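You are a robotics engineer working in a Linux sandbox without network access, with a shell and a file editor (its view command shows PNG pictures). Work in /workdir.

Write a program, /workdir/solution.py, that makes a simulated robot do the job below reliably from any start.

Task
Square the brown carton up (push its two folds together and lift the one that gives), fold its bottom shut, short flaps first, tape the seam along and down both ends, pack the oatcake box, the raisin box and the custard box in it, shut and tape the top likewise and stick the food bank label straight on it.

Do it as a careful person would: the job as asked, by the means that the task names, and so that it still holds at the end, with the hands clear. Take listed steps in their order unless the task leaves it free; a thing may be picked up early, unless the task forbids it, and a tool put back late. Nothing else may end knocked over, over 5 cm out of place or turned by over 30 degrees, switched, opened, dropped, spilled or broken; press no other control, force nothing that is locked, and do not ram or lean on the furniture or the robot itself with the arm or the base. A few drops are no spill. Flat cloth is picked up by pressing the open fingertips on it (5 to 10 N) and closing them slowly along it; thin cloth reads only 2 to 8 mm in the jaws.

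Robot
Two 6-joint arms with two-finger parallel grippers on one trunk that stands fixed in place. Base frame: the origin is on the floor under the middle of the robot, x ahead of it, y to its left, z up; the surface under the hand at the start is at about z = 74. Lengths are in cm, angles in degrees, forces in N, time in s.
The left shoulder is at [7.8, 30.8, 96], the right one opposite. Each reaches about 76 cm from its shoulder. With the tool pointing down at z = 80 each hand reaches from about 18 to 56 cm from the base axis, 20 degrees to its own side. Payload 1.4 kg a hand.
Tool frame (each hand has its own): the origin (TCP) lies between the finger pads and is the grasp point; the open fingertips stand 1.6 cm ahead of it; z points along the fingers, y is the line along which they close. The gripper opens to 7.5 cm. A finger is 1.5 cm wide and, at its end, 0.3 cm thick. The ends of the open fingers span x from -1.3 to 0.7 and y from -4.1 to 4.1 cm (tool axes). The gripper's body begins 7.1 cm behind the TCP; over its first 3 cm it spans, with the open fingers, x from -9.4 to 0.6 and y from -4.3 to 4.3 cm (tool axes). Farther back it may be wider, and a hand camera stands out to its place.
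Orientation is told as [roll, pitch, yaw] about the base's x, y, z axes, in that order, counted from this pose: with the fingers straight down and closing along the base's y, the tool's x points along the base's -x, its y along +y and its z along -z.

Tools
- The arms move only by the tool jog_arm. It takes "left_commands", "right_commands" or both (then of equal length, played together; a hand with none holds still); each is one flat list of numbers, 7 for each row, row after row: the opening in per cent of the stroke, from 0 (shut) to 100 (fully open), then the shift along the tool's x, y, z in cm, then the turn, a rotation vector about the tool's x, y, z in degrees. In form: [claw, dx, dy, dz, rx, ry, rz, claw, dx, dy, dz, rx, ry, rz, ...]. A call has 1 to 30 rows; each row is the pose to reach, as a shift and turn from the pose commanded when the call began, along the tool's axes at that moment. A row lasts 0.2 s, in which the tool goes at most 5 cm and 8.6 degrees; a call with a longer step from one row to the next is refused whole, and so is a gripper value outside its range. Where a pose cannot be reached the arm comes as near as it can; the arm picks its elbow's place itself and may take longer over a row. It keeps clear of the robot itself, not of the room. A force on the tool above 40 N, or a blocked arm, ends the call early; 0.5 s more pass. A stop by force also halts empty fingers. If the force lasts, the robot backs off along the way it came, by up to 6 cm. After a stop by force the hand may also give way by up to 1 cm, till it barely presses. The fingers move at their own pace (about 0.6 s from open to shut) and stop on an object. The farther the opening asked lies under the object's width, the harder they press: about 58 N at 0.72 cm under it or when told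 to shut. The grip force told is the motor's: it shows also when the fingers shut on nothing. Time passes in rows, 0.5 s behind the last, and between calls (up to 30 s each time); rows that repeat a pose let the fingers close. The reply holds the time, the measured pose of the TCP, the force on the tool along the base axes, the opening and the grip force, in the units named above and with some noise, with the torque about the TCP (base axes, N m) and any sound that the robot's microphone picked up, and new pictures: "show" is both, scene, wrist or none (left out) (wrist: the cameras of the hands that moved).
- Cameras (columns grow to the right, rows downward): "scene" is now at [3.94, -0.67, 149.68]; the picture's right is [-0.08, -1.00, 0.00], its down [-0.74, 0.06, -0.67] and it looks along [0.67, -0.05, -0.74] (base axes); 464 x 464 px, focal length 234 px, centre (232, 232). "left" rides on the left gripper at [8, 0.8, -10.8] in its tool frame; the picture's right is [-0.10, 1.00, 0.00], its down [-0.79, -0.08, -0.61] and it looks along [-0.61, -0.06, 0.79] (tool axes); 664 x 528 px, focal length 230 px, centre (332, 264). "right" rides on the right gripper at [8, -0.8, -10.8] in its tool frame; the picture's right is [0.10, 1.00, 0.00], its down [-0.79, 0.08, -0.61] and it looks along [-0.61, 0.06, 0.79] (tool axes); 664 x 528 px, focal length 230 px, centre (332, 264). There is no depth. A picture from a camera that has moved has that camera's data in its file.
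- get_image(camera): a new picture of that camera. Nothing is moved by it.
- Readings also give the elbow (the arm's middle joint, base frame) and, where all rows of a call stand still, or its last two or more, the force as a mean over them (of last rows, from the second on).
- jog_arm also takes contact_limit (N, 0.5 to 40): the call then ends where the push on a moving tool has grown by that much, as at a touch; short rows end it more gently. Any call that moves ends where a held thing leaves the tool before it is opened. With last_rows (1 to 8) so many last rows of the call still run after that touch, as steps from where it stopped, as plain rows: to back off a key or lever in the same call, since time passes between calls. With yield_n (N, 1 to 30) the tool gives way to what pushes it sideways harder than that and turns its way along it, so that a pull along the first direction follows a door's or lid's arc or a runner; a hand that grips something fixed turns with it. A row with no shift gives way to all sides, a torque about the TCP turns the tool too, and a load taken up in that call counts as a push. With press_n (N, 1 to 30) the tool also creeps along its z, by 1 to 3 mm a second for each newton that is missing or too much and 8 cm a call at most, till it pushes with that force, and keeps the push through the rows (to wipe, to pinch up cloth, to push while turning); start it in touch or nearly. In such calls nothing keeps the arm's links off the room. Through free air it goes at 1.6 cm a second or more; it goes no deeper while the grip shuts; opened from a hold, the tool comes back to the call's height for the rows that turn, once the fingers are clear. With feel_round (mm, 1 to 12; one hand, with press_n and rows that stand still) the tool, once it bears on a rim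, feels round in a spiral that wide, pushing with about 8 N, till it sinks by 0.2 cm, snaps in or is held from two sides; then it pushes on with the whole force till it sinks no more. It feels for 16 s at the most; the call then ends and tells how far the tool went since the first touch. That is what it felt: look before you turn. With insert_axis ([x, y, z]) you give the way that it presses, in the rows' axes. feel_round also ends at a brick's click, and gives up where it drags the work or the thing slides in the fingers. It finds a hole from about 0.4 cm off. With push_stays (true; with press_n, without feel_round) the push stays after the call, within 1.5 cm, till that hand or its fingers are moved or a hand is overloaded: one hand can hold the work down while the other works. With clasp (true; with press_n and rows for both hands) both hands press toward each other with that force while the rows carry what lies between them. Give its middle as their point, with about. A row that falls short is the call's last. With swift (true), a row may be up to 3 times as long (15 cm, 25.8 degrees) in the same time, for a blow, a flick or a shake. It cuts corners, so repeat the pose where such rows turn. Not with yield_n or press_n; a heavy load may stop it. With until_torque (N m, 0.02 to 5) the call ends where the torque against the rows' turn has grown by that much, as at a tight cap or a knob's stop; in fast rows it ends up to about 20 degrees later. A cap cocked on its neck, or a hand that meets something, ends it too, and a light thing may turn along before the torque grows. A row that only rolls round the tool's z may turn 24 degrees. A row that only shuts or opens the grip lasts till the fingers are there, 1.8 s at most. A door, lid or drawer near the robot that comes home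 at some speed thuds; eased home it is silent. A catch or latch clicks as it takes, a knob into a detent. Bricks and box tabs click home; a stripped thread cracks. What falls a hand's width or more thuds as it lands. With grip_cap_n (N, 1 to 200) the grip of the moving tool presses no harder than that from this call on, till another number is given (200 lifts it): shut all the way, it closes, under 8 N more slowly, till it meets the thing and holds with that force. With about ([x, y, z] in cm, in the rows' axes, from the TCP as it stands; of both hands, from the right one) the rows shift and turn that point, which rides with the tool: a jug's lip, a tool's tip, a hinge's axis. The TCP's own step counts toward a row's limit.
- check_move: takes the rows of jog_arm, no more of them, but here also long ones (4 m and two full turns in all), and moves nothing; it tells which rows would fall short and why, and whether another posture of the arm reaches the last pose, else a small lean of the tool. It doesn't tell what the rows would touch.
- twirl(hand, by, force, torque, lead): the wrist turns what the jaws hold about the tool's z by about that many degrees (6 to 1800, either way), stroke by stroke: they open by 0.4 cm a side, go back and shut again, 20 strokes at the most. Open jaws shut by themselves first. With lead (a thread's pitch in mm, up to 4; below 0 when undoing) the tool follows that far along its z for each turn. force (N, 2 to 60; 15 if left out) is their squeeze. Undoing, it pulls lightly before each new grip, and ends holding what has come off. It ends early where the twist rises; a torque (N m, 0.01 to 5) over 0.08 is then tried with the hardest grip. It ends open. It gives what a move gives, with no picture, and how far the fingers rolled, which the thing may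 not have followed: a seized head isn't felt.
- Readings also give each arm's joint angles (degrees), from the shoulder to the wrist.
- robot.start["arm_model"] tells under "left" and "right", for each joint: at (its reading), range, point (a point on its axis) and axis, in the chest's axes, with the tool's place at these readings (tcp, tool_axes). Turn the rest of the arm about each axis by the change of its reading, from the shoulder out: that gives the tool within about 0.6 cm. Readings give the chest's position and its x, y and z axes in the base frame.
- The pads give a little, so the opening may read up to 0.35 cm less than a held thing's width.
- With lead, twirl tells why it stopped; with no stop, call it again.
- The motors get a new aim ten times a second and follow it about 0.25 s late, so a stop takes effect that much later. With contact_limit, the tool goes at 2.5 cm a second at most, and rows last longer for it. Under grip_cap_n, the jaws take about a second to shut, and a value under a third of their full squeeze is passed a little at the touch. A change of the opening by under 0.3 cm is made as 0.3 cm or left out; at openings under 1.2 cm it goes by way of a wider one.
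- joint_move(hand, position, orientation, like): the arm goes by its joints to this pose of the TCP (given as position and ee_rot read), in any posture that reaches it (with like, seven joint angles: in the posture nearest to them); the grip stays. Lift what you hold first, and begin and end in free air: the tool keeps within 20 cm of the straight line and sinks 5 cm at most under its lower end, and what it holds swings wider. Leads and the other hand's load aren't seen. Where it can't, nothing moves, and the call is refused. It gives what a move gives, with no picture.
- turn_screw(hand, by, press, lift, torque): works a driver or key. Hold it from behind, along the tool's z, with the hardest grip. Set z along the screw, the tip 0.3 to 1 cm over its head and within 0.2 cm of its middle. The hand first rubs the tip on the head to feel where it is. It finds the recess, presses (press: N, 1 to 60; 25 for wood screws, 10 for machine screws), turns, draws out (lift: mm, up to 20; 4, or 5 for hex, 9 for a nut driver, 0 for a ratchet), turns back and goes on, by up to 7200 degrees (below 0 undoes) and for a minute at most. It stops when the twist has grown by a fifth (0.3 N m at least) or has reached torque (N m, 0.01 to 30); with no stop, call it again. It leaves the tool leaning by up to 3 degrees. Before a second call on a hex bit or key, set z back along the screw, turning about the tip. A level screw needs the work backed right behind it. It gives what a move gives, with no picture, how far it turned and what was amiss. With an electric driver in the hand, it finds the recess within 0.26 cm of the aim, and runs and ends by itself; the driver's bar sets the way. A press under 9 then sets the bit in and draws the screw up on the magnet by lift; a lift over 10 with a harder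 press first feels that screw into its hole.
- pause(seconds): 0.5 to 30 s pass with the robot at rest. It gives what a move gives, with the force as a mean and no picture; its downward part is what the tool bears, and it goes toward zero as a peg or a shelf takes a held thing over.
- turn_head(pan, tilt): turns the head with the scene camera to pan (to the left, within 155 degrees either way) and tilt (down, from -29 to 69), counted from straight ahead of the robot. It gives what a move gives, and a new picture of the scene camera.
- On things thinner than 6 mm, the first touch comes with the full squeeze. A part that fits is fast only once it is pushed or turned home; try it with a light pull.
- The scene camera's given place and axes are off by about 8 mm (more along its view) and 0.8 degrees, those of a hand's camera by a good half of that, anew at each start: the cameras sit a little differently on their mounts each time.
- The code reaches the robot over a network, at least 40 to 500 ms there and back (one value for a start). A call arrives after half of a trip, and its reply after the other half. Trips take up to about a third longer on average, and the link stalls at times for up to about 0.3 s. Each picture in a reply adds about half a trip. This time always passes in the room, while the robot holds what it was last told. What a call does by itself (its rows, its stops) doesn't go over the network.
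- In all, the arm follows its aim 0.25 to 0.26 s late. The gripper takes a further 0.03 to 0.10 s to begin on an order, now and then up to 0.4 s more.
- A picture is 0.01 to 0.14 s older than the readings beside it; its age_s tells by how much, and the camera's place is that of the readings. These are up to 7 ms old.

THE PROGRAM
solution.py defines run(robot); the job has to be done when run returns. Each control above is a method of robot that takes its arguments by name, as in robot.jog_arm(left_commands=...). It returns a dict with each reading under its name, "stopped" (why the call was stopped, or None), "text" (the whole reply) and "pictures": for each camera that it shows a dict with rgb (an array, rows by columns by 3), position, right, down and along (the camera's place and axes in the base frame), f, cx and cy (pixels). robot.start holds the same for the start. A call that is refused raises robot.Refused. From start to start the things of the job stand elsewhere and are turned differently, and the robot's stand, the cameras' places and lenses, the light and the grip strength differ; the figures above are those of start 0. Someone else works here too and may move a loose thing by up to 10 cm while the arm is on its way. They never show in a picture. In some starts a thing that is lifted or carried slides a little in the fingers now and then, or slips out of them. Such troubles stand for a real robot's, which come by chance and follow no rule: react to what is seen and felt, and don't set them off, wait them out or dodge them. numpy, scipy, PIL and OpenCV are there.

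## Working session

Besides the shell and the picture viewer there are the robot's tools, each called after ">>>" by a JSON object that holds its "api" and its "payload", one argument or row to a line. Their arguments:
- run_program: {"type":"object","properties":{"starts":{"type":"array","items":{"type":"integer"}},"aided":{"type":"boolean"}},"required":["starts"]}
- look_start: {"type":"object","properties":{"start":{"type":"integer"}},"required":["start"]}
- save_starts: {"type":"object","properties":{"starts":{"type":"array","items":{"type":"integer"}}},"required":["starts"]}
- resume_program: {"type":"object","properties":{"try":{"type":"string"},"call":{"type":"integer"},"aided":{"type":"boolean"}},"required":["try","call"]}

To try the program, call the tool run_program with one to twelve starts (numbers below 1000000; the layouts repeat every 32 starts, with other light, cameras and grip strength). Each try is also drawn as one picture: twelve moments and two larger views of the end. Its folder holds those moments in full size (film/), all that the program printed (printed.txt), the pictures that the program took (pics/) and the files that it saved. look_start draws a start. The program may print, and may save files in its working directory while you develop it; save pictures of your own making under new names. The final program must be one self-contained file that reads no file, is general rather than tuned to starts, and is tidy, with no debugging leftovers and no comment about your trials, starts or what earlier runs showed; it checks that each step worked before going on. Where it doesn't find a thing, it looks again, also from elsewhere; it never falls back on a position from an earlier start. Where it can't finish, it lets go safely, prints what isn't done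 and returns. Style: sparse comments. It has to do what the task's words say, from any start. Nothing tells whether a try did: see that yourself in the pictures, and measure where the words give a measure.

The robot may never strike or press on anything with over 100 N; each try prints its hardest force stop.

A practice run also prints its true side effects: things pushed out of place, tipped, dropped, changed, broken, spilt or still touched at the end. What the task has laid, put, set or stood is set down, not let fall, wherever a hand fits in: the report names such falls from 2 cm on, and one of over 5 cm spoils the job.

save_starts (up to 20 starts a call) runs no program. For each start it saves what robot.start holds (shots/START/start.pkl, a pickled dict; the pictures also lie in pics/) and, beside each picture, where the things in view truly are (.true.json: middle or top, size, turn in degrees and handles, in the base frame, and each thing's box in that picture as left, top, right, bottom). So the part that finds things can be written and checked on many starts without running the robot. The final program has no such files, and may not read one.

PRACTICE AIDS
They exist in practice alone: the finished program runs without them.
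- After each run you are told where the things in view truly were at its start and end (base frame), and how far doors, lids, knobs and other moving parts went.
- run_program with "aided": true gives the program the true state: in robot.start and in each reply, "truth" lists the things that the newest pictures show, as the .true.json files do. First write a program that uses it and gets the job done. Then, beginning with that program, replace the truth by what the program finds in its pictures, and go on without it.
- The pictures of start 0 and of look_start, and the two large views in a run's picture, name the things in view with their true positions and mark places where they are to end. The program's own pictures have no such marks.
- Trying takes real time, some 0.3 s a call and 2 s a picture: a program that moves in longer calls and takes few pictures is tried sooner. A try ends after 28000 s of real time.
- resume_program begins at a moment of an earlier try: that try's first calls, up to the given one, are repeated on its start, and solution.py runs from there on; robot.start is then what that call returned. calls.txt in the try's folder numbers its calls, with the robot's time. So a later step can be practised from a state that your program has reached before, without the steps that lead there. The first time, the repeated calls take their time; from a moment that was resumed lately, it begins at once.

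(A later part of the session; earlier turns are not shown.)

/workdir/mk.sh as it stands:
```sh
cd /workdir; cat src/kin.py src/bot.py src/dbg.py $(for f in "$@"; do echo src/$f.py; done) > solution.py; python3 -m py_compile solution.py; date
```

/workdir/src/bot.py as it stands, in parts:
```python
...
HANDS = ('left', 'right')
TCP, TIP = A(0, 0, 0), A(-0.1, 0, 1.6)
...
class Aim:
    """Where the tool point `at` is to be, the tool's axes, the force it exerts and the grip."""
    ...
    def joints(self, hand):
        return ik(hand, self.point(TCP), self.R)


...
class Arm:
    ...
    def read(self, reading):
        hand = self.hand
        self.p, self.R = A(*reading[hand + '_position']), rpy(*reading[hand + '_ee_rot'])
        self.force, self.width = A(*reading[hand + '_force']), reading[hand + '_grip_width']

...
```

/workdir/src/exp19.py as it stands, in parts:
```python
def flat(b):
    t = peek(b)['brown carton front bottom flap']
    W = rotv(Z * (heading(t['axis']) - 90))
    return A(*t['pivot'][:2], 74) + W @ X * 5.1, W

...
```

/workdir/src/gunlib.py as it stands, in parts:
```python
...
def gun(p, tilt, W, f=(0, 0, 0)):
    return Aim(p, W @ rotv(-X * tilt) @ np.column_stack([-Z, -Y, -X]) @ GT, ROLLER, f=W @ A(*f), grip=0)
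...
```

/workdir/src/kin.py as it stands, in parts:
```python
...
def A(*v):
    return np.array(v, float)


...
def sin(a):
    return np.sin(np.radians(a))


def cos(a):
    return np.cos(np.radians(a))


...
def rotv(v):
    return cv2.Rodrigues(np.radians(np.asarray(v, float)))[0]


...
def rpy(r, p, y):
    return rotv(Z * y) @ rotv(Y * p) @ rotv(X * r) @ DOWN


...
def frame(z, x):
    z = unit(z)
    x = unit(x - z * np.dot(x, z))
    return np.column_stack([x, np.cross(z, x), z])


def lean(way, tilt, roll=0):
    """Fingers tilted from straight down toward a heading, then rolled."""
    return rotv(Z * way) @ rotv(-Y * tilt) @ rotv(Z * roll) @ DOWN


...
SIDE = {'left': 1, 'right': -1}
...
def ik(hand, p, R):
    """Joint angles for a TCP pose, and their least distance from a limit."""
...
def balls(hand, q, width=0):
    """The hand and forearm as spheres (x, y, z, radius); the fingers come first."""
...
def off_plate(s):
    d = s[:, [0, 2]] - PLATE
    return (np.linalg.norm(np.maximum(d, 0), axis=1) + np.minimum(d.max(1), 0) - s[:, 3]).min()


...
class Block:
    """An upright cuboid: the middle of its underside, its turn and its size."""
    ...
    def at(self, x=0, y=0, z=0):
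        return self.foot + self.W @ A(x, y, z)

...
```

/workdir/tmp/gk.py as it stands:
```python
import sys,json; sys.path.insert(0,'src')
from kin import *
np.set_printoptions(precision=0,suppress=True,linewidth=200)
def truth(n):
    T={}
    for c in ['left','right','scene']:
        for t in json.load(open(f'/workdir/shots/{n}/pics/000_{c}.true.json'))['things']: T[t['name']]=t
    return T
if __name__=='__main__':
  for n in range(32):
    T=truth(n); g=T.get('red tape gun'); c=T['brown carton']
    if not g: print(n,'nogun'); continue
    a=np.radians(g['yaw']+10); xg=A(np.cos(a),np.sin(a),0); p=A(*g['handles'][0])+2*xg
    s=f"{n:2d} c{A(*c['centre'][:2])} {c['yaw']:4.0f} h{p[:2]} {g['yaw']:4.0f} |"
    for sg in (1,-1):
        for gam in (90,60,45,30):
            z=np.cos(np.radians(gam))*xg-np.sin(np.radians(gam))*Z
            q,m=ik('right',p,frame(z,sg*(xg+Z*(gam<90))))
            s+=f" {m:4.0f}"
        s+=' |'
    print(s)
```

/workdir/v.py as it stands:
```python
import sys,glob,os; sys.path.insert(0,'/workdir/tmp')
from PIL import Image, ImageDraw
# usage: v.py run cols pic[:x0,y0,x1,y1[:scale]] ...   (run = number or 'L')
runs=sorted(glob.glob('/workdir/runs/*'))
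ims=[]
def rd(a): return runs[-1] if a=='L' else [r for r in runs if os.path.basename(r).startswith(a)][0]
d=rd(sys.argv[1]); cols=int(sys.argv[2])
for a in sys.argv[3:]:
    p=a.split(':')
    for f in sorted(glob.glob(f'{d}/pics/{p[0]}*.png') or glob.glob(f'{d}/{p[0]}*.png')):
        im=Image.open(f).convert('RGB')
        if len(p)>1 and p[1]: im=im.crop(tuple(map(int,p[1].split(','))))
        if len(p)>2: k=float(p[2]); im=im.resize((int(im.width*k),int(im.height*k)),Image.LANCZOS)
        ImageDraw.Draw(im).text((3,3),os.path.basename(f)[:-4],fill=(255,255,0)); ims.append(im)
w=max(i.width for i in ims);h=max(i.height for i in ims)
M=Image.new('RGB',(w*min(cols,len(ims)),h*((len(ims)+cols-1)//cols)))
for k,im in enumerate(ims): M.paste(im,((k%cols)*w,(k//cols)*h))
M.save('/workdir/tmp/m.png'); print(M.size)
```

>>> {"api": "resume_program", "payload": {
  "try": "054_start27",
  "call": 19,
  "aided": true
}}

```text
start 27: the program ran to its end; ended at 52 s after 13 calls; force stops 0; side effects: none; picture: runs/056_start27/film.png
truly, at the start (base frame, cm): brown carton middle [43.8, -4.0, 74.2], turned -91.0 degrees; oatcake box middle [36.5, 20.0, 76.0], turned -87.0 degrees; brown carton inside top [39.3, -3.9, 81.8], turned -91.0 degrees; raisin box middle [46.7, 25.9, 75.8], turned 72.0 degrees; custard box middle [58.1, 17.8, 76.1], turned 4.0 degrees; food bank label middle [69.0, 10.0, 81.5], turned -90.0 degrees; brown carton front bottom flap middle [34.9, -3.8, 74.2], turned to 0.0 degrees (shut 90.0, open 0.0); brown carton left bottom flap middle [35.3, -0.3, 74.8], turned to 0.0 degrees (shut 90.0, open 0.0); brown carton back bottom flap middle [34.7, -18.8, 75.1], turned to 0.0 degrees (shut 90.0, open 0.0); brown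 carton left wall middle [43.8, -0.4, 74.8], turned to 2.0 degrees (shut 90.0, open 0.0); brown carton back wall middle [43.6, -18.9, 75.1], turned to 178.0 degrees (shut 90.0, open 0.0); brown carton front top flap middle [52.6, -4.1, 74.2], turned to 0.0 degrees (shut 90.0, open 0.0); brown carton left top flap middle [52.3, -0.5, 74.8], turned to 0.0 degrees (shut 90.0, open 0.0); brown carton back top flap middle [52.5, -19.1, 75.1], turned to 0.0 degrees (shut 90.0, open 0.0); red tape gun middle [53.4, -39.6, 76.9], turned 10.0 degrees
truly, at the end (base frame, cm): brown carton middle [43.9, -4.9, 74.2], turned -90.0 degrees; oatcake box middle [36.5, 20.0, 76.0], turned -87.0 degrees; brown carton inside top [39.4, -4.9, 81.8], turned -90.0 degrees; raisin box middle [46.7, 25.9, 75.8], turned 72.0 degrees; custard box middle [58.1, 17.8, 76.1], turned 4.0 degrees; food bank label middle [43.3, -3.4, 75.2], turned -179.0 degrees; brown carton left wall middle [43.9, -1.4, 74.8], turned to 2.0 degrees (shut 90.0, open 0.0); brown carton front bottom flap middle [35.0, -4.9, 74.2], turned to 0.0 degrees (shut 90.0, open 0.0); brown carton left bottom flap middle [35.4, -1.4, 74.8], turned to 0.0 degrees (shut 90.0, open 0.0); brown carton front top flap middle [52.8, -4.9, 74.2], turned to 0.1 degrees (shut 90.0, open 0.0); brown carton left top flap middle [52.4, -1.4, 74.8], turned to 0.0 degrees (shut 90.0, open 0.0); brown carton back wall middle [43.9, -19.9, 75.1], turned to 178.0 degrees (shut 90.0, open 0.0); brown carton back bottom flap middle [35.0, -19.9, 75.1], turned to 0.0 degrees (shut 90.0, open 0.0); brown carton back top flap middle [52.7, -19.9, 75.1], turned to 0.0 degrees (shut 90.0, open 0.0); label feeder middle [71.6, 10.0, 77.7], turned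 -90.0 degrees; red tape gun middle [53.4, -39.6, 76.9], turned 10.0 degrees
truly, parts that move: brown carton front bottom flap turns from 90 (shut) to 0 (open) degrees: 0 at the start, 0 to 0 on the way, 0 at the end; brown carton left bottom flap turns from 90 (shut) to 0 (open) degrees: 0 at the start, 0 to 0 on the way, 0 at the end; brown carton back bottom flap turns from 90 (shut) to 0 (open) degrees: 0 at the start, 0 to 0 on the way, 0 at the end; brown carton left wall turns from 90 (shut) to 0 (open) degrees: 2 at the start, 2 to 2 on the way, 2 at the end; brown carton back wall turns from 90 (shut) to 0 (open) degrees: 178 at the start, 178 to 178 on the way, 178 at the end; brown carton front top flap turns from 90 (shut) to 0 (open) degrees: 0 at the start, 0 to 0.1 on the way, 0.1 at the end; brown carton left top flap turns from 90 (shut) to 0 (open) degrees: 0 at the start, 0 to 0 on the way, 0 at the end; brown carton back top flap turns from 90 (shut) to 0 (open) degrees: 0 at the start, 0 to 0 on the way, 0 at the end
[press] t39 L[43.1 -0.2 76.3] e[ 0.1 -0.2 0.5] F[-3 1 3] R[43.2 -4.2 75.3] e[-0. -0.2 0.1] F[-3 -3 14] bw=178 lw=2 rw=2 |food [43.3, -3.7, 76.1] y-179 t2 |brown [43.9, -4.8, 74.2] y-90 t0
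[open] t40 L[42.4 0.4 76. ] e[-0.6 0.1 -0.4] F[ 0 0 -1] R[43.1 -4.2 75.3] e[-0.1 -0.2 0.1] F[-2 -1 13] bw=178 lw=2 |food [43.3, -3.4, 75.6] y-179 t2 |brown [43.9, -4.8, 74.2] y-90 t0
[back] t42 L[42.7 2.1 76. ] e[-0.3 0.1 -0.4] F[ 2 -1 -3] R[43.1 -4.2 75.3] e[-0.1 -0.2 0.1] F[-2 -1 12] bw=178 lw=2 |food [43.3, -3.4, 75.2] y-179 t2 |brown [43.9, -4.8, 74.2] y-90 t0
[back] t44 L[42.8 4.5 76. ] e[-0.2 0. -0.4] F[ 4 -2 -3] R[43.1 -4.2 75.3] e[-0.1 -0.2 0.1] F[-1 -1 12] bw=178 lw=2 |food [43.3, -3.4, 75.2] y-179 t2 |brown [43.9, -4.8, 74.2] y-90 t0
[off] t46 L[43. 12. 80.8] e[-0.  0. -0.4] F[-1 -1 -3] R[43.1 -4.1 75.3] e[-0.1 -0.1 0.1] F[-2 -2 10] bw=178 lw=2 |food [43.3, -3.4, 75.2] y-179 t2 |brown [43.9, -4.8, 74.2] y-90 t0
[press] t51 L[43. 12. 80.8] e[-0.  0. -0.4] F[ 0 -1 -1] R[43.1 -6.1 80.7] e[-0.1 -0.1 -0.5] F[ 3 2 -2] bw=178 lw=2 |food [43.3, -3.4, 75.2] y-179 t2 |brown [43.9, -4.9, 74.2] y-90 t0
```

```bash
cd /workdir; python3 v.py L 4 '0[1-9][0-9]_right:202,130,462,330' '0[1-9][0-9]_left:202,130,462,330'| tail -1
```

```text
(1040, 600)
```

View /workdir/tmp/m.png

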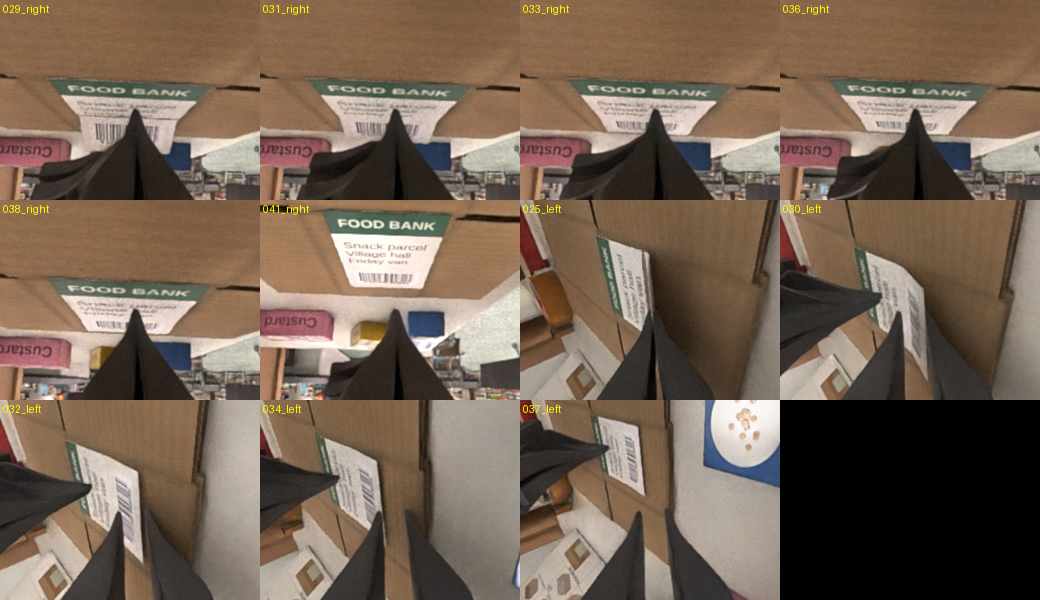

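```bash
cd /workdir; grep -l "0.5 \*" src/exp1*.py; sed -n 1,22p src/exp15.py | cut -c1-230; cat > tmp/bx.py <<'EOF'
import sys; sys.path.insert(0,'tmp')
from gk import *
import itertools
for n in range(32):
    T=truth(n); s=''
    for k in ('oatcake box','raisin box','custard box'):
        t=T.get(k)
        if not t: continue
        best=None
        for h in ('left','right'):
          for flip,b,g,off in itertools.product((0,180),range(-50,51,10),(0,8,-8,16,-16,24,-24,32,-32),(0,2,-2)):
            W=rotv(Z*(t['yaw']+flip)); R=W@rpy(g,b,0); p=A(*t['centre'][:2],77.4)+W@X*off
            if min(ik(h,p,R)[1],ik(h,p+Z*5,R)[1])>3:
                c=abs(g)*2+abs(b)*.5+abs(off)*3+(h=='right')*30
                if best is None or c<best[0]: best=c,h,b,g,off
        if best is None or best[0]>12: s+=f" {k[0]}{A(*t['centre'][:2],t['yaw'])}:{best}"
    if s: print(n,s)
EOF
python3 tmp/bx.py
```

```text
def run(robot):
    b = Body(robot); restore(b)
    def hand(h, c, beta, yaw, out=0, f=0):
        a, s = 32, SIDE[h]
        W = rotv(Z * yaw); n = -s * Y; d = A(sin(beta), 0, cos(beta))
        R = W @ frame(n * cos(a) + d * sin(a), s * (d * cos(a) - n * sin(a)))
        up = A(-cos(beta - 17), 0, sin(beta - 17))
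        return Aim(c - W @ n * (11.5 + out), R, f=W @ (n * f + s * up * 1.8 * (f > 0)) + Z * (f > 0) * 0.75, grip=100)
    both = lambda *a, **k: (hand('left', *a, **k), hand('right', *a, **k))
    w, F = b.w, 10
    c, c2 = A(46, -7.5, 88), A(43, -7, 90.5)
    b.move(*both(c, 110, -3, w, F), step=1, show='scene'); say(b, 'firm')
    for k in range(1, 7):
        t = min(1, k / 3)
        b.move(*both(c * (1 - t) + c2 * t, 110 + k * 85 / 6, -3, w, F), step=1, turn=3.5, show='scene'); say(b, k)
        if norm(b.left.point() - b.right.point()) < 21: return
    b.move(*both(c2 - Z * 3.8, 195, -3, w, F), step=1, show='scene'); say(b, 'down')
    checkpoint(b, 'down')
    b.move(*both(c2 - Z * 3.8, 195, -3, w, 0), step=1)
    b.move(*both(c2 - Z * 3.8, 190, -3, 5, 0), step=1, show='scene'); say(b, 'off')
    checkpoint(b, 'stand')
1  c[ 62.  -1. -52.]:(25.0, 'left', -50, 0, 0)
4  c[ 63.   7. -34.]:(20.0, 'left', -40, 0, 0)
10  c[63. 17.  4.]:(15.0, 'left', -30, 0, 0)
14  c[ 58.   8. 157.]:(15.0, 'left', -30, 0, 0)
16  c[ 62.  21. 148.]:(15.0, 'left', -30, 0, 0)
20  c[63. 21.  7.]:(15.0, 'left', -30, 0, 0)
21  c[ 59.  22. -95.]:(16.0, 'left', 0, 8, 0)
23  c[  54.    6. -113.]:(16.0, 'left', 0, 8, 0)
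26  c[ 62.  11. 155.]:(15.0, 'left', -30, 0, 0)
30  c[68. 13. 50.]:(53.0, 'left', 10, 24, 0)
31  r[58. 14. 69.]:(16.0, 'left', 0, -8, 0) c[ 56.  -3. 168.]:(15.0, 'left', -30, 0, 0)
```

```bash
cd /workdir; grep -il "drag" src/exp*.py runs/*/printed.txt | tr '\n' ' '; grep -n -i "drag" -B8 -A3 src/exp1[0-3].py | cut -c1-240 | head -40
```

```text
src/exp4.py src/exp5.py runs/015_start13/printed.txt runs/016_start13/printed.txt runs/017_start13/printed.txt runs/035_start27/printed.txt runs/036_start27/printed.txt 
```

```bash
cd /workdir; grep -n "^def run" -A22 runs/036_start27/solution.py | cut -c1-220; head -8 runs/036_start27/printed.txt | cut -c1-220
```

```text
312:def run(robot):
313-    b = Body(robot)
314-    t = truth(b)['brown carton']; c, W = A(*t['centre'][:2], 74), rotv(Z * (t['yaw'] + 90))
315-    L = lambda d, z, f=(0, 0, 0): Aim(c + W @ A(-2, 7, z) + d, lean(-40, 25), f=f, grip=0)
316-    R = lambda d, z, f=(0, 0, 0): Aim(c + W @ A(-2, -21, z) + d, lean(0, 10), f=f, grip=0)
317-    o = A(0, 0, 0)
318-    b.move(L(o, 9), R(o, 9), swing=True); say(b, 'over')
319-    b.move(L(o, 0.2), R(o, 0.2), step=1.5); say(b, 'down')
320-    zl, zr = b.left.point()[2] - 74, b.right.point()[2] - 74
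321-    for F, d in ((3, A(-1, -2.5, 0)), (6, A(0, 0, 0))):
322-        b.move(L(o, zl, -F * Z), R(o, zr, -F * Z), show='scene'); say(b, 'press')
323-        f = unit(d - o) * F * 0.5 - F * Z
324-        b.move(L(o, zl, f), R(o, zr, f))
325-        b.move(L(d, zl, f), R(d, zr, f), step=1, show='scene'); say(b, 'drag')
326-        o = d
327-    b.move(L(o, zl), R(o, zr)); b.move(L(o, 8), R(o, 10).but((0, -10, 0)))
328-    c, W = flat(b); say(b, 'flat')
329-    RL = W @ lean(-25, 50, -90)
330-    at = A(-0.1, -0.3 * np.sign(RL[2, 1]), 1.6)
331-    P = lambda x, z, f=(0, 0, 0): Aim(c + W @ A(x - 12.6, -0.5, z), RL, at, f=W @ A(*f), grip=0)
332-    RR = W @ rotv([48, 0, 0]) @ lean(0, 10)
333-    b.move(P(-1.8, 7), Aim(c + W @ A(-10, -28.5, 9), RR, grip=0), swing=True); say(b, 'over')
334-    b.move(P(-1.8, -0.8), Aim(c + W @ A(-10, -28.5, -0.6), RR, grip=0), step=1.2); say(b, 'down')
[over] t2 L[41.7 3.1 83. ] e[-0.2 0. -0. ] F[-2 2 2] R[ 41.4 -25.1 83.1] e[-0. -0.1 0.1] F[0 1 2] bw=178 lw=2 |brown [43.8, -4.0, 74.2] y-91 t0
[down] t4 L[41.8 2.9 75.2] e[-0.1 -0.2 1. ] F[-2 3 7] R[ 41.6 -25.1 75.2] e[ 0.2 -0.1 1. ] F[-3 0 9] bw=178 lw=2 |brown [43.8, -4.0, 74.2] y-91 t0
[press] t5 L[41.9 2.9 75.3] e[-0. -0.2 0.1] F[-1 0 4] R[ 41.6 -25.1 75.3] e[ 0.2 -0.1 0.1] F[0 0 2] bw=178 lw=2 |brown [43.8, -4.0, 74.2] y-91 t0
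[drag] t7 L[40.9 0.7 75.3] e[-0.  0.2 0.1] F[-3 4 3] R[ 40.8 -27.1 75.2] e[0.3 0.3 0.1] F[5 2 1] bw=178 lw=2 |brown [43.1, -5.5, 74.2] y-90 t0
[press] t8 L[40.9 0.8 75.2] e[-0.  0.3 0. ] F[0 0 7] R[ 40.7 -27.1 75.2] e[0.3 0.4 0. ] F[2 1 3] bw=178 lw=2 |brown [43.1, -5.5, 74.2] y-90 t0
[drag] t10 L[42.  2.8 75.3] e[ 0.1 -0.2 0.1] F[ 2 -5 4] R[ 41.5 -24.9 75.2] e[0. 0.1 0.1] F[-4 -4 5] bw=178 lw=2 |brown [43.8, -4.0, 74.2] y-91 t0
[flat] t13 L[41.8 3.1 81.5] e[-0.2 0. -0.5] F[ 1 0 -2] R[ 41.3 -35.  83.7] e[-0.1 -0. -0.3] F[ 2 1 -4] bw=178 lw=2 |brown [43.8, -4.0, 74.2] y-91 t0
[over] t16 L[29.3 -4.1 80.7] e[-0.1 0.2 -0.3] F[ 1 -5 -1] R[ 33.3 -32.3 83. ] e[-0. 0. 0.] F[-1 3 1] bw=178 lw=2 |brown [43.8, -4.0, 74.2] y-91 t0
```

```bash
cd /workdir; cat > src/poses.py <<'EOF'


# ---------------------------------------------------------------- the things, and the hands' poses on them

TABLE = 74.0
LONG, WIDE, WALL, FLAP = 11.2, 7.7, 10.1, 7.5
FLAT, TUBE = A(25.2, 37.4, 1.3), A(25.2, 22.8, 15.8)
UPTURNED, UPRIGHT = 17.7, 10.6
BOXES = {'oatcake box': A(13, 5.6, 4), 'raisin box': A(10, 5.4, 3.6), 'custard box': A(11, 5.5, 4.2)}
LABEL, FEEDER = A(11.4, 7.6, 7.5), A(11.8, 12, 7.5)
GUN_GRIP = frame(A(cos(60), 0, -sin(60)), A(1, 0, 1))
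GUN_BALLS = np.array([[-4, 0, 0, 2.4], [3, 0, 0, 2.4], [12, 1, 0, 5.6], [17, -4, 0, 3.5], [22.5, -7.3, 0, 2]])


def carton_at(x, y, yaw, height):
    return Block((x, y, TABLE), yaw, (2 * WIDE + 0.4, 2 * LONG + 0.4, height))


def drag_aim(flat, hand, z, f=(0, 0, 0)):
    return Aim(flat.at(-2, 14 * SIDE[hand], z), lean(-40, 25) if hand == 'left' else lean(15, 15), f=f, grip=0)


def pin_aim(flat, x, z, f=(0, 0, 0)):
    """The left fingertip between the two layers at the near edge, x deep."""
    return Aim(flat.at(x - 12.6, 6, z), flat.W @ rotv(-Y * 30) @ rotv(-X * 10) @ lean(0, 0, -90), f=flat.W @ A(*f), grip=0)


def raise_aim(flat, floor, angle, out=0, f=0):
    """The right fingertip on the fold that gives, with its wall raised to an angle."""
    up, r = np.interp(angle, [0, 20, 60, 90], [0, 0.8, 1.6, 0]), np.interp(angle, [60, 90], [15, 13.4])
    inward = A(0, sin(angle), cos(angle))
    p = A(np.interp(angle, [45, 100], [-10, 0]), -3.75 - r * cos(angle), floor + r * sin(angle))
    p -= inward * (0.35 + out) if angle > 60 else Y * out
    R = rotv(X * np.interp(angle, [0, 30, 80, 140], [48, 45, 25, 20])) @ lean(0, np.interp(angle, [30, 100], [22, 5]))
    return Aim(flat.at(*p), flat.W @ R, TIP + A(0, 0.35 * up, -up), flat.W @ (Y if angle < 90 else inward) * f, 0)


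def upend_aim(tube, spot, angle, pitch=None, depth=2.5, up=0.5, grip=0):
    """The right jaws round the upper near flap, with the tube tipped over its far edge by an angle."""
    k = np.interp(angle, [15, 80], [0, 1])
    W, pitch = rotv(Z * (tube.yaw * (1 - k) + spot.yaw * k)), pitch or max(angle, 20)
    edge = tube.at(12.6) * (1 - k) + spot.at(-WIDE) * k
    R = rotv(Y * pitch) @ frame(A(cos(30), sin(30), 0), A(sin(30), -cos(30), 0))
    return Aim(edge + W @ rotv(Y * angle) @ A(depth - 25.2, 0, 15.4) + Z * up, W @ R, TCP, grip=grip)


def short_aim(carton, hinge, hand, angle, out=0, f=0):
    s = SIDE[hand]
    outward = A(0, s * cos(angle), sin(angle))
    p = A(0, s * (LONG - 5.5 * sin(angle)), hinge - 0.4 + 5.5 * cos(angle)) + outward * (0.3 + out)
    R = lean(-s * 90, np.interp(angle, [0, 90, 135, 160], [50, 40, 22, 12]))
    return Aim(carton.at(*p), carton.W @ R, TIP + X * 0.5 * (angle < 60), -carton.W @ outward * f, 0)


def long_normal(carton, hand, angle):
    return carton.W @ A(-SIDE[hand] * cos(angle), 0, sin(angle))


def long_aim(carton, hinge, hand, angle, out=0, f=0):
    near, outward = hand == 'left', long_normal(carton, hand, angle)
    p = carton.at(-SIDE[hand] * (WIDE - 6.2 * sin(angle)), near, hinge + 6.2 * cos(angle)) + outward * (0.5 + out)
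    return Aim(p, carton.W @ (lean(0, 54) if near else lean(97, 55)), f=-outward * f, grip=100 * near)


def hold_aim(carton, hinge, z, f=0):
    return Aim(carton.at(0, 6.5, hinge + z), carton.W @ lean(-90, 50), f=-Z * f, grip=80)


def gun_aim(gun, up=0, grip=70):
    return Aim(gun.at(2, 0, 2.9 + up), gun.W @ GUN_GRIP, TCP, grip=grip)


def roller_aim(carton, hinge, roller, y, z, fy=0, fz=0):
    R = rotv(-X * 8) @ np.column_stack([-Z, -Y, -X]) @ rotv(-Z * 7) @ GUN_GRIP
    return Aim(carton.at(0, y, hinge + z), carton.W @ R, roller, carton.W @ A(0, fy, fz), 0)


def clasp_aim(centre, way, reach, hand, out=0, f=0, lift=0):
    """A shut fingertip on the wall whose normal heads `way` (the left hand's), or on the one opposite."""
    outward = SIDE[hand] * A(cos(way), sin(way), 0)
    R = lean(-SIDE[hand] * 90 + 0.55 * (way - 90), 48)
    return Aim(centre + outward * (reach + 0.2 + out), R, TIP + X * 0.4, -outward * f + Z * lift, 0)


def flip_aim(centre, yaw, hand, pitch, out=0, f=0, lift=0):
    """Both open fingertips on an end wall; the pitch turns them round the carton's length."""
    s, W, d = SIDE[hand], rotv(Z * yaw), A(sin(pitch), 0, cos(pitch))
    R = frame(-s * Y * cos(32) + d * sin(32), s * d * cos(32) + Y * sin(32))
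    return Aim(centre + W @ Y * s * (LONG + 0.3 + out), W @ R, f=-W @ Y * s * f + Z * lift, grip=90)


def label_aim(label, hand, depth, up=0, grip=40, tilt=68):
    return Aim(label.at(depth - 5.7, 0, 7.5 + up), label.W @ lean(0, tilt, 90 * SIDE[hand]), grip=grip)


def stick_aim(carton, hand, back, up, grip=0):
    s = SIDE[hand]
    return Aim(carton.at(0, s * (4 + back), UPRIGHT + 0.2 + up), carton.W @ lean(-90 * s, 55, 90 * s), grip=grip)


def rub_aim(carton, hand, x, y, up, f=0):
    s = SIDE[hand]
    return Aim(carton.at(x, s * y, UPRIGHT + 0.2 + up), carton.W @ lean(-90 * s, 40), f=-Z * f, grip=0)
EOF
cat > tmp/t4.py <<'EOF'
import sys; sys.path.insert(0,'src')
exec(open('src/kin.py').read()+open('src/bot.py').read()+open('src/poses.py').read())
np.set_printoptions(precision=0,suppress=True,linewidth=200)
def m(h,aims):
    r=[a.joints(h) for a in aims]; return round(min(x[1] for x in r)), round(min(off_plate(balls(h,x[0],(a.grip or 0)*.075)) for x,a in zip(r,aims)))
ROLLER=(rotv(-Z*7)@GUN_GRIP).T@A(20.5,-7.3,0)
for x,y in ((33,-4),(33,2),(36,-4),(39,-5),(39,2),(42,-5),(42,2),(45,-8),(45,-3),(45,2)):
  for hinge in (UPTURNED,UPRIGHT):
    c=carton_at(x,y,0,hinge); s=f'{x} {y} {hinge}:'
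    for h in HANDS: s+=f" sh{m(h,[short_aim(c,hinge,h,a,o) for a,o in((0,3),(45,0),(90,0),(135,0))])}"
    for h in HANDS: s+=f" lo{m(h,[long_aim(c,hinge,h,a,o) for a,o in((0,2.5),(45,0),(90,0))])}"
    s+=f" hold{m('left',[hold_aim(c,hinge,z) for z in (0,8)])} gun{m('right',[roller_aim(c,hinge,ROLLER,*a) for a in ((-16,-6),(-16,4),(2,1),(2,5))])}"
    for h in HANDS: s+=f" tu{m(h,[clasp_aim(c.at(z=hinge-2.5+up),w,r,h,2.5) for w,r in((45,LONG),(135,LONG),(45,WIDE),(135,WIDE)) for up in (0,5)])}"
    for h in HANDS: s+=f" fl{m(h,[flip_aim(c.at(z=z),0,h,p,o) for z,p,o in((12.6,107,3),(16,107,0),(16,197,0),(7.9,197,3),(7.9,107,3),(5.3,197,3))])}" if hinge>15 else ''
    print(s.replace(', ',','))
EOF
python3 tmp/t4.py
```

```text
33 -4 17.7: sh(39,15) sh(20,15) lo(27,4) lo(30,18) hold(47,14) gun(22,17) tu(3,3) tu(-6,3) fl(-53,-4) fl(-1,1)
33 -4 10.6: sh(41,13) sh(30,13) lo(35,-2) lo(35,15) hold(46,12) gun(30,10) tu(13,-1) tu(5,-1)
33 2 17.7: sh(25,15) sh(35,15) lo(31,4) lo(38,18) hold(37,14) gun(14,17) tu(-3,3) tu(1,3) fl(-53,-3) fl(-24,0)
33 2 10.6: sh(37,13) sh(40,13) lo(35,-2) lo(38,15) hold(42,12) gun(34,10) tu(6,-1) tu(10,-1)
36 -4 17.7: sh(37,18) sh(19,18) lo(34,5) lo(24,21) hold(44,17) gun(27,17) tu(-6,4) tu(-13,4) fl(-39,-3) fl(3,4)
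36 -4 10.6: sh(41,16) sh(30,16) lo(36,1) lo(34,18) hold(46,14) gun(33,11) tu(11,2) tu(3,2)
39 -5 17.7: sh(37,21) sh(16,21) lo(37,6) lo(14,24) hold(42,20) gun(31,19) tu(-41,6) tu(-40,6) fl(-27,0) fl(12,7)
39 -5 10.6: sh(41,19) sh(27,19) lo(37,3) lo(31,21) hold(45,17) gun(36,12) tu(0,5) tu(-7,5)
39 2 17.7: sh(23,21) sh(31,21) lo(39,6) lo(22,24) hold(32,20) gun(21,19) tu(-38,6) tu(-38,6) fl(-24,0) fl(-7,6)
39 2 10.6: sh(35,19) sh(39,19) lo(39,3) lo(36,21) hold(41,17) gun(41,12) tu(-4,5) tu(-1,5)
42 -5 17.7: sh(33,23) sh(14,23) lo(39,9) lo(-8,22) hold(38,22) gun(33,20) tu(-86,9) tu(-84,9) fl(-18,3) fl(16,10)
42 -5 10.6: sh(40,22) sh(27,22) lo(39,3) lo(22,24) hold(44,20) gun(40,14) tu(-41,8) tu(-40,8)
42 2 17.7: sh(20,23) sh(28,23) lo(41,9) lo(-19,21) hold(29,22) gun(22,20) tu(-82,9) tu(-83,9) fl(-14,2) fl(0,9)
42 2 10.6: sh(35,22) sh(39,22) lo(41,3) lo(26,23) hold(41,20) gun(44,14) tu(-38,8) tu(-38,8)
45 -8 17.7: sh(27,25) sh(5,26) lo(40,10) lo(-56,22) hold(35,25) gun(37,22) tu(-139,12) tu(-134,12) fl(-8,6) fl(6,13)
45 -8 10.6: sh(41,24) sh(20,25) lo(40,3) lo(-8,20) hold(45,23) gun(45,17) tu(-95,11) tu(-91,11)
45 -3 17.7: sh(26,26) sh(15,26) lo(42,10) lo(-53,22) hold(31,25) gun(31,22) tu(-131,12) tu(-129,12) fl(-9,5) fl(15,13)
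45 -3 10.6: sh(39,25) sh(31,25) lo(42,3) lo(-11,20) hold(43,23) gun(46,17) tu(-87,11) tu(-85,11)
45 2 17.7: sh(17,26) sh(25,26) lo(44,10) lo(-63,21) hold(25,25) gun(18,22) tu(-129,12) tu(-130,12) fl(-6,5) fl(7,12)
45 2 10.6: sh(32,25) sh(39,25) lo(44,3) lo(-22,19) hold(40,23) gun(45,17) tu(-85,11) tu(-86,11)
```

```bash
cd /workdir; python3 - <<'EOF'
s=open('src/poses.py').read()
s=s.replace("""    R = lean(-SIDE[hand] * 90 + 0.55 * (way - 90), 48)
    return Aim(centre + outward * (reach + 0.2 + out), R, TIP + X * 0.4,""","""    return Aim(centre + outward * (reach + 0.4 + out), lean(-SIDE[hand] * 74, 40), TIP,""")
s=s.replace("s * d * cos(32) + Y * sin(32))","-d)")
s=s.replace("p = carton.at(-SIDE[hand] * (WIDE - 6.2 * sin(angle)), near, hinge","p = carton.at(-SIDE[hand] * (WIDE - 6.2 * sin(angle)), 1 if near else -3, hinge").replace("lean(97, 55)","lean(91, 57)")
open('src/poses.py','w').write(s)
EOF
python3 tmp/t4.py | sed 's/sh([^)]*) sh([^)]*) lo([^)]*)//; s/hold.*gun([^)]*)//'; cat > tmp/t5.py <<'EOF'
exec(open('tmp/t4.py').read().split('ROLLER=')[0])
def fa(centre,hand,pitch,out,a,sg):
    s,d=SIDE[hand],A(sin(pitch),0,cos(pitch))
    return Aim(centre+Y*s*(11.5+out),frame(-s*Y*cos(a)+d*sin(a),sg*d),grip=90)
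for sg in (-1,1):
 for a in (20,32,45):
  for p0 in (80,95,107,120):
    s=f'{sg} {a} {p0}:'
    for x in (34,39,44):
        c=carton_at(x,0,0,1)
        s+=str(m('left',[fa(c.at(z=z),'left',p0+p,o,a,sg) for z,p,o in((12.6,0,3),(16,0,0),(16,45,0),(16,90,0),(7.9,90,3),(7.9,0,3),(5.3,90,3))]))
    print(s, fa(A(39,0,90),'left',p0,0,a,sg).joints('left')[0],fa(A(39,0,90),'left',p0+90,0,a,sg).joints('left')[0])
EOF
python3 tmp/t5.py
```

```text
33 -4 17.7:  lo(34,18)  tu(32,5) tu(26,5) fl(-27,0) fl(-1,1)
33 -4 10.6:  lo(34,15)  tu(21,1) tu(13,1)
33 2 17.7:  lo(37,18)  tu(27,5) tu(30,5) fl(-12,1) fl(-24,0)
33 2 10.6:  lo(37,15)  tu(15,1) tu(19,1)
36 -4 17.7:  lo(33,20)  tu(36,7) tu(30,7) fl(-17,3) fl(3,4)
36 -4 10.6:  lo(33,18)  tu(26,4) tu(19,4)
39 -5 17.7:  lo(25,23)  tu(42,9) tu(35,9) fl(-10,6) fl(12,7)
39 -5 10.6:  lo(33,21)  tu(33,7) tu(25,7)
39 2 17.7:  lo(36,23)  tu(36,9) tu(39,9) fl(1,7) fl(-7,6)
39 2 10.6:  lo(36,21)  tu(26,7) tu(29,7)
42 -5 17.7:  lo(17,25)  tu(37,12) tu(32,12) fl(-2,9) fl(16,10)
42 -5 10.6:  lo(32,23)  tu(39,10) tu(31,10)
42 2 17.7:  lo(27,25)  tu(34,12) tu(36,12) fl(7,10) fl(0,9)
42 2 10.6:  lo(35,23)  tu(33,10) tu(35,10)
45 -8 17.7:  lo(-16,22)  tu(25,14) tu(23,14) fl(4,12) fl(6,13)
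45 -8 10.6:  lo(19,24)  tu(44,13) tu(38,13)
45 -3 17.7:  lo(-9,22)  tu(30,14) tu(27,14) fl(6,12) fl(15,13)
45 -3 10.6:  lo(28,24)  tu(43,13) tu(39,13)
45 2 17.7:  lo(-14,21)  tu(28,14) tu(29,14) fl(13,13) fl(7,12)
45 2 10.6:  lo(28,23)  tu(39,13) tu(42,13)
-1 20 80:(-50, 4)(-36, 9)(-24, 14) [  -0.   48.  141. -110.   20.   90.] [ -0.  30. 124.  16.  20.  90.]
-1 20 95:(-25, 4)(-13, 9)(-2, 14) [ -0.  42. 143. -90.  20.  90.] [ -0.  34. 117.  34.  20.  90.]
-1 20 107:(-2, 4)(8, 9)(13, 14) [ -0.  36. 143. -72.  20.  90.] [ -0.  37. 112.  48.  20.  90.]
-1 20 120:(13, 5)(13, 10)(14, 15) [ -0.  32. 141. -53.  20.  90.] [ -0.  42. 106.  63.  20.  90.]
-1 32 80:(-58, 1)(-44, 6)(-32, 11) [   2.   50.  149. -119.   34.   89.] [  1.  22. 125.  21.  32.  93.]
-1 32 95:(-38, 1)(-23, 6)(-11, 11) [  2.  40. 152. -97.  34.  90.] [  1.  28. 115.  40.  32.  93.]
-1 32 107:(-17, 2)(-4, 7)(7, 12) [  2.  31. 152. -77.  34.  91.] [  1.  33. 107.  54.  32.  92.]
-1 32 120:(9, 3)(19, 8)(11, 13) [  2.  24. 150. -55.  33.  91.] [ 1. 40. 99. 69. 31. 92.]
-1 45 80:(-69, -3)(-54, 2)(-40, 7) [   6.   55.  156. -130.   51.   89.] [  5.  15. 124.  26.  46.  96.]
-1 45 95:(-52, -3)(-35, 2)(-21, 7) [   6.   39.  161. -105.   51.   91.] [  4.  23. 112.  46.  45.  96.]
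-1 45 107:(-32, -2)(-15, 3)(-1, 8) [  6.  26. 161. -81.  51.  92.] [  4.  31. 102.  60.  44.  96.]
-1 45 120:(-3, 1)(12, 5)(3, 10) [  6.  14. 157. -54.  50.  94.] [ 4. 39. 91. 76. 43. 95.]
1 20 80:(-71, -3)(-55, 2)(-42, 7) [   7.   55.  157. -129.   27.  -93.] [  5.  13. 127.  17.  22. -75.]
1 20 95:(-54, -3)(-37, 2)(-22, 7) [   7.   39.  162. -107.   27.  -89.] [  5.  21. 114.  36.  20. -76.]
1 20 107:(-34, -3)(-16, 2)(-3, 7) [  7.  26. 162. -85.  27. -85.] [  5.  28. 104.  52.  19. -76.]
1 20 120:(-4, 1)(11, 5)(10, 9) [  7.  14. 159. -60.  26. -82.] [  4.  37.  93.  69.  18. -78.]
1 32 80:(-78, -6)(-62, -1)(-48, 4) [  15.   60.  161. -138.   47.  -94.] [ 10.   9. 124.  23.  35. -73.]
1 32 95:(-67, -6)(-47, -1)(-31, 4) [  15.   40.  167. -114.   47.  -88.] [  9.  19. 110.  42.  32. -73.]
1 32 107:(-50, -3)(-27, -1)(-11, 4) [ 15.  21. 168. -86.  46. -84.] [  8.  28.  98.  58.  31. -74.]
1 32 120:(-17, 1)(2, 3)(2, 7) [ 14.   6. 163. -57.  45. -80.] [  8.  38.  84.  75.  29. -76.]
1 45 80:(-85, -8)(-68, -3)(-53, 1) [  27.   64.  162. -144.   71.  -95.] [ 16.   7. 120.  29.  50. -69.]
1 45 95:(-74, -7)(-54, -4)(-37, 1) [  27.   41.  170. -117.   72.  -88.] [ 14.  18. 104.  49.  46. -70.]
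1 45 107:(-58, -3)(-33, -2)(-16, 2) [ 26.  17. 170. -84.  70. -82.] [ 13.  29.  90.  65.  43. -71.]
1 45 120:(-20, 2)(0, 3)(-8, 6) [ 24.  -2. 164. -50.  67. -77.] [ 12.  41.  74.  83.  40. -74.]
```

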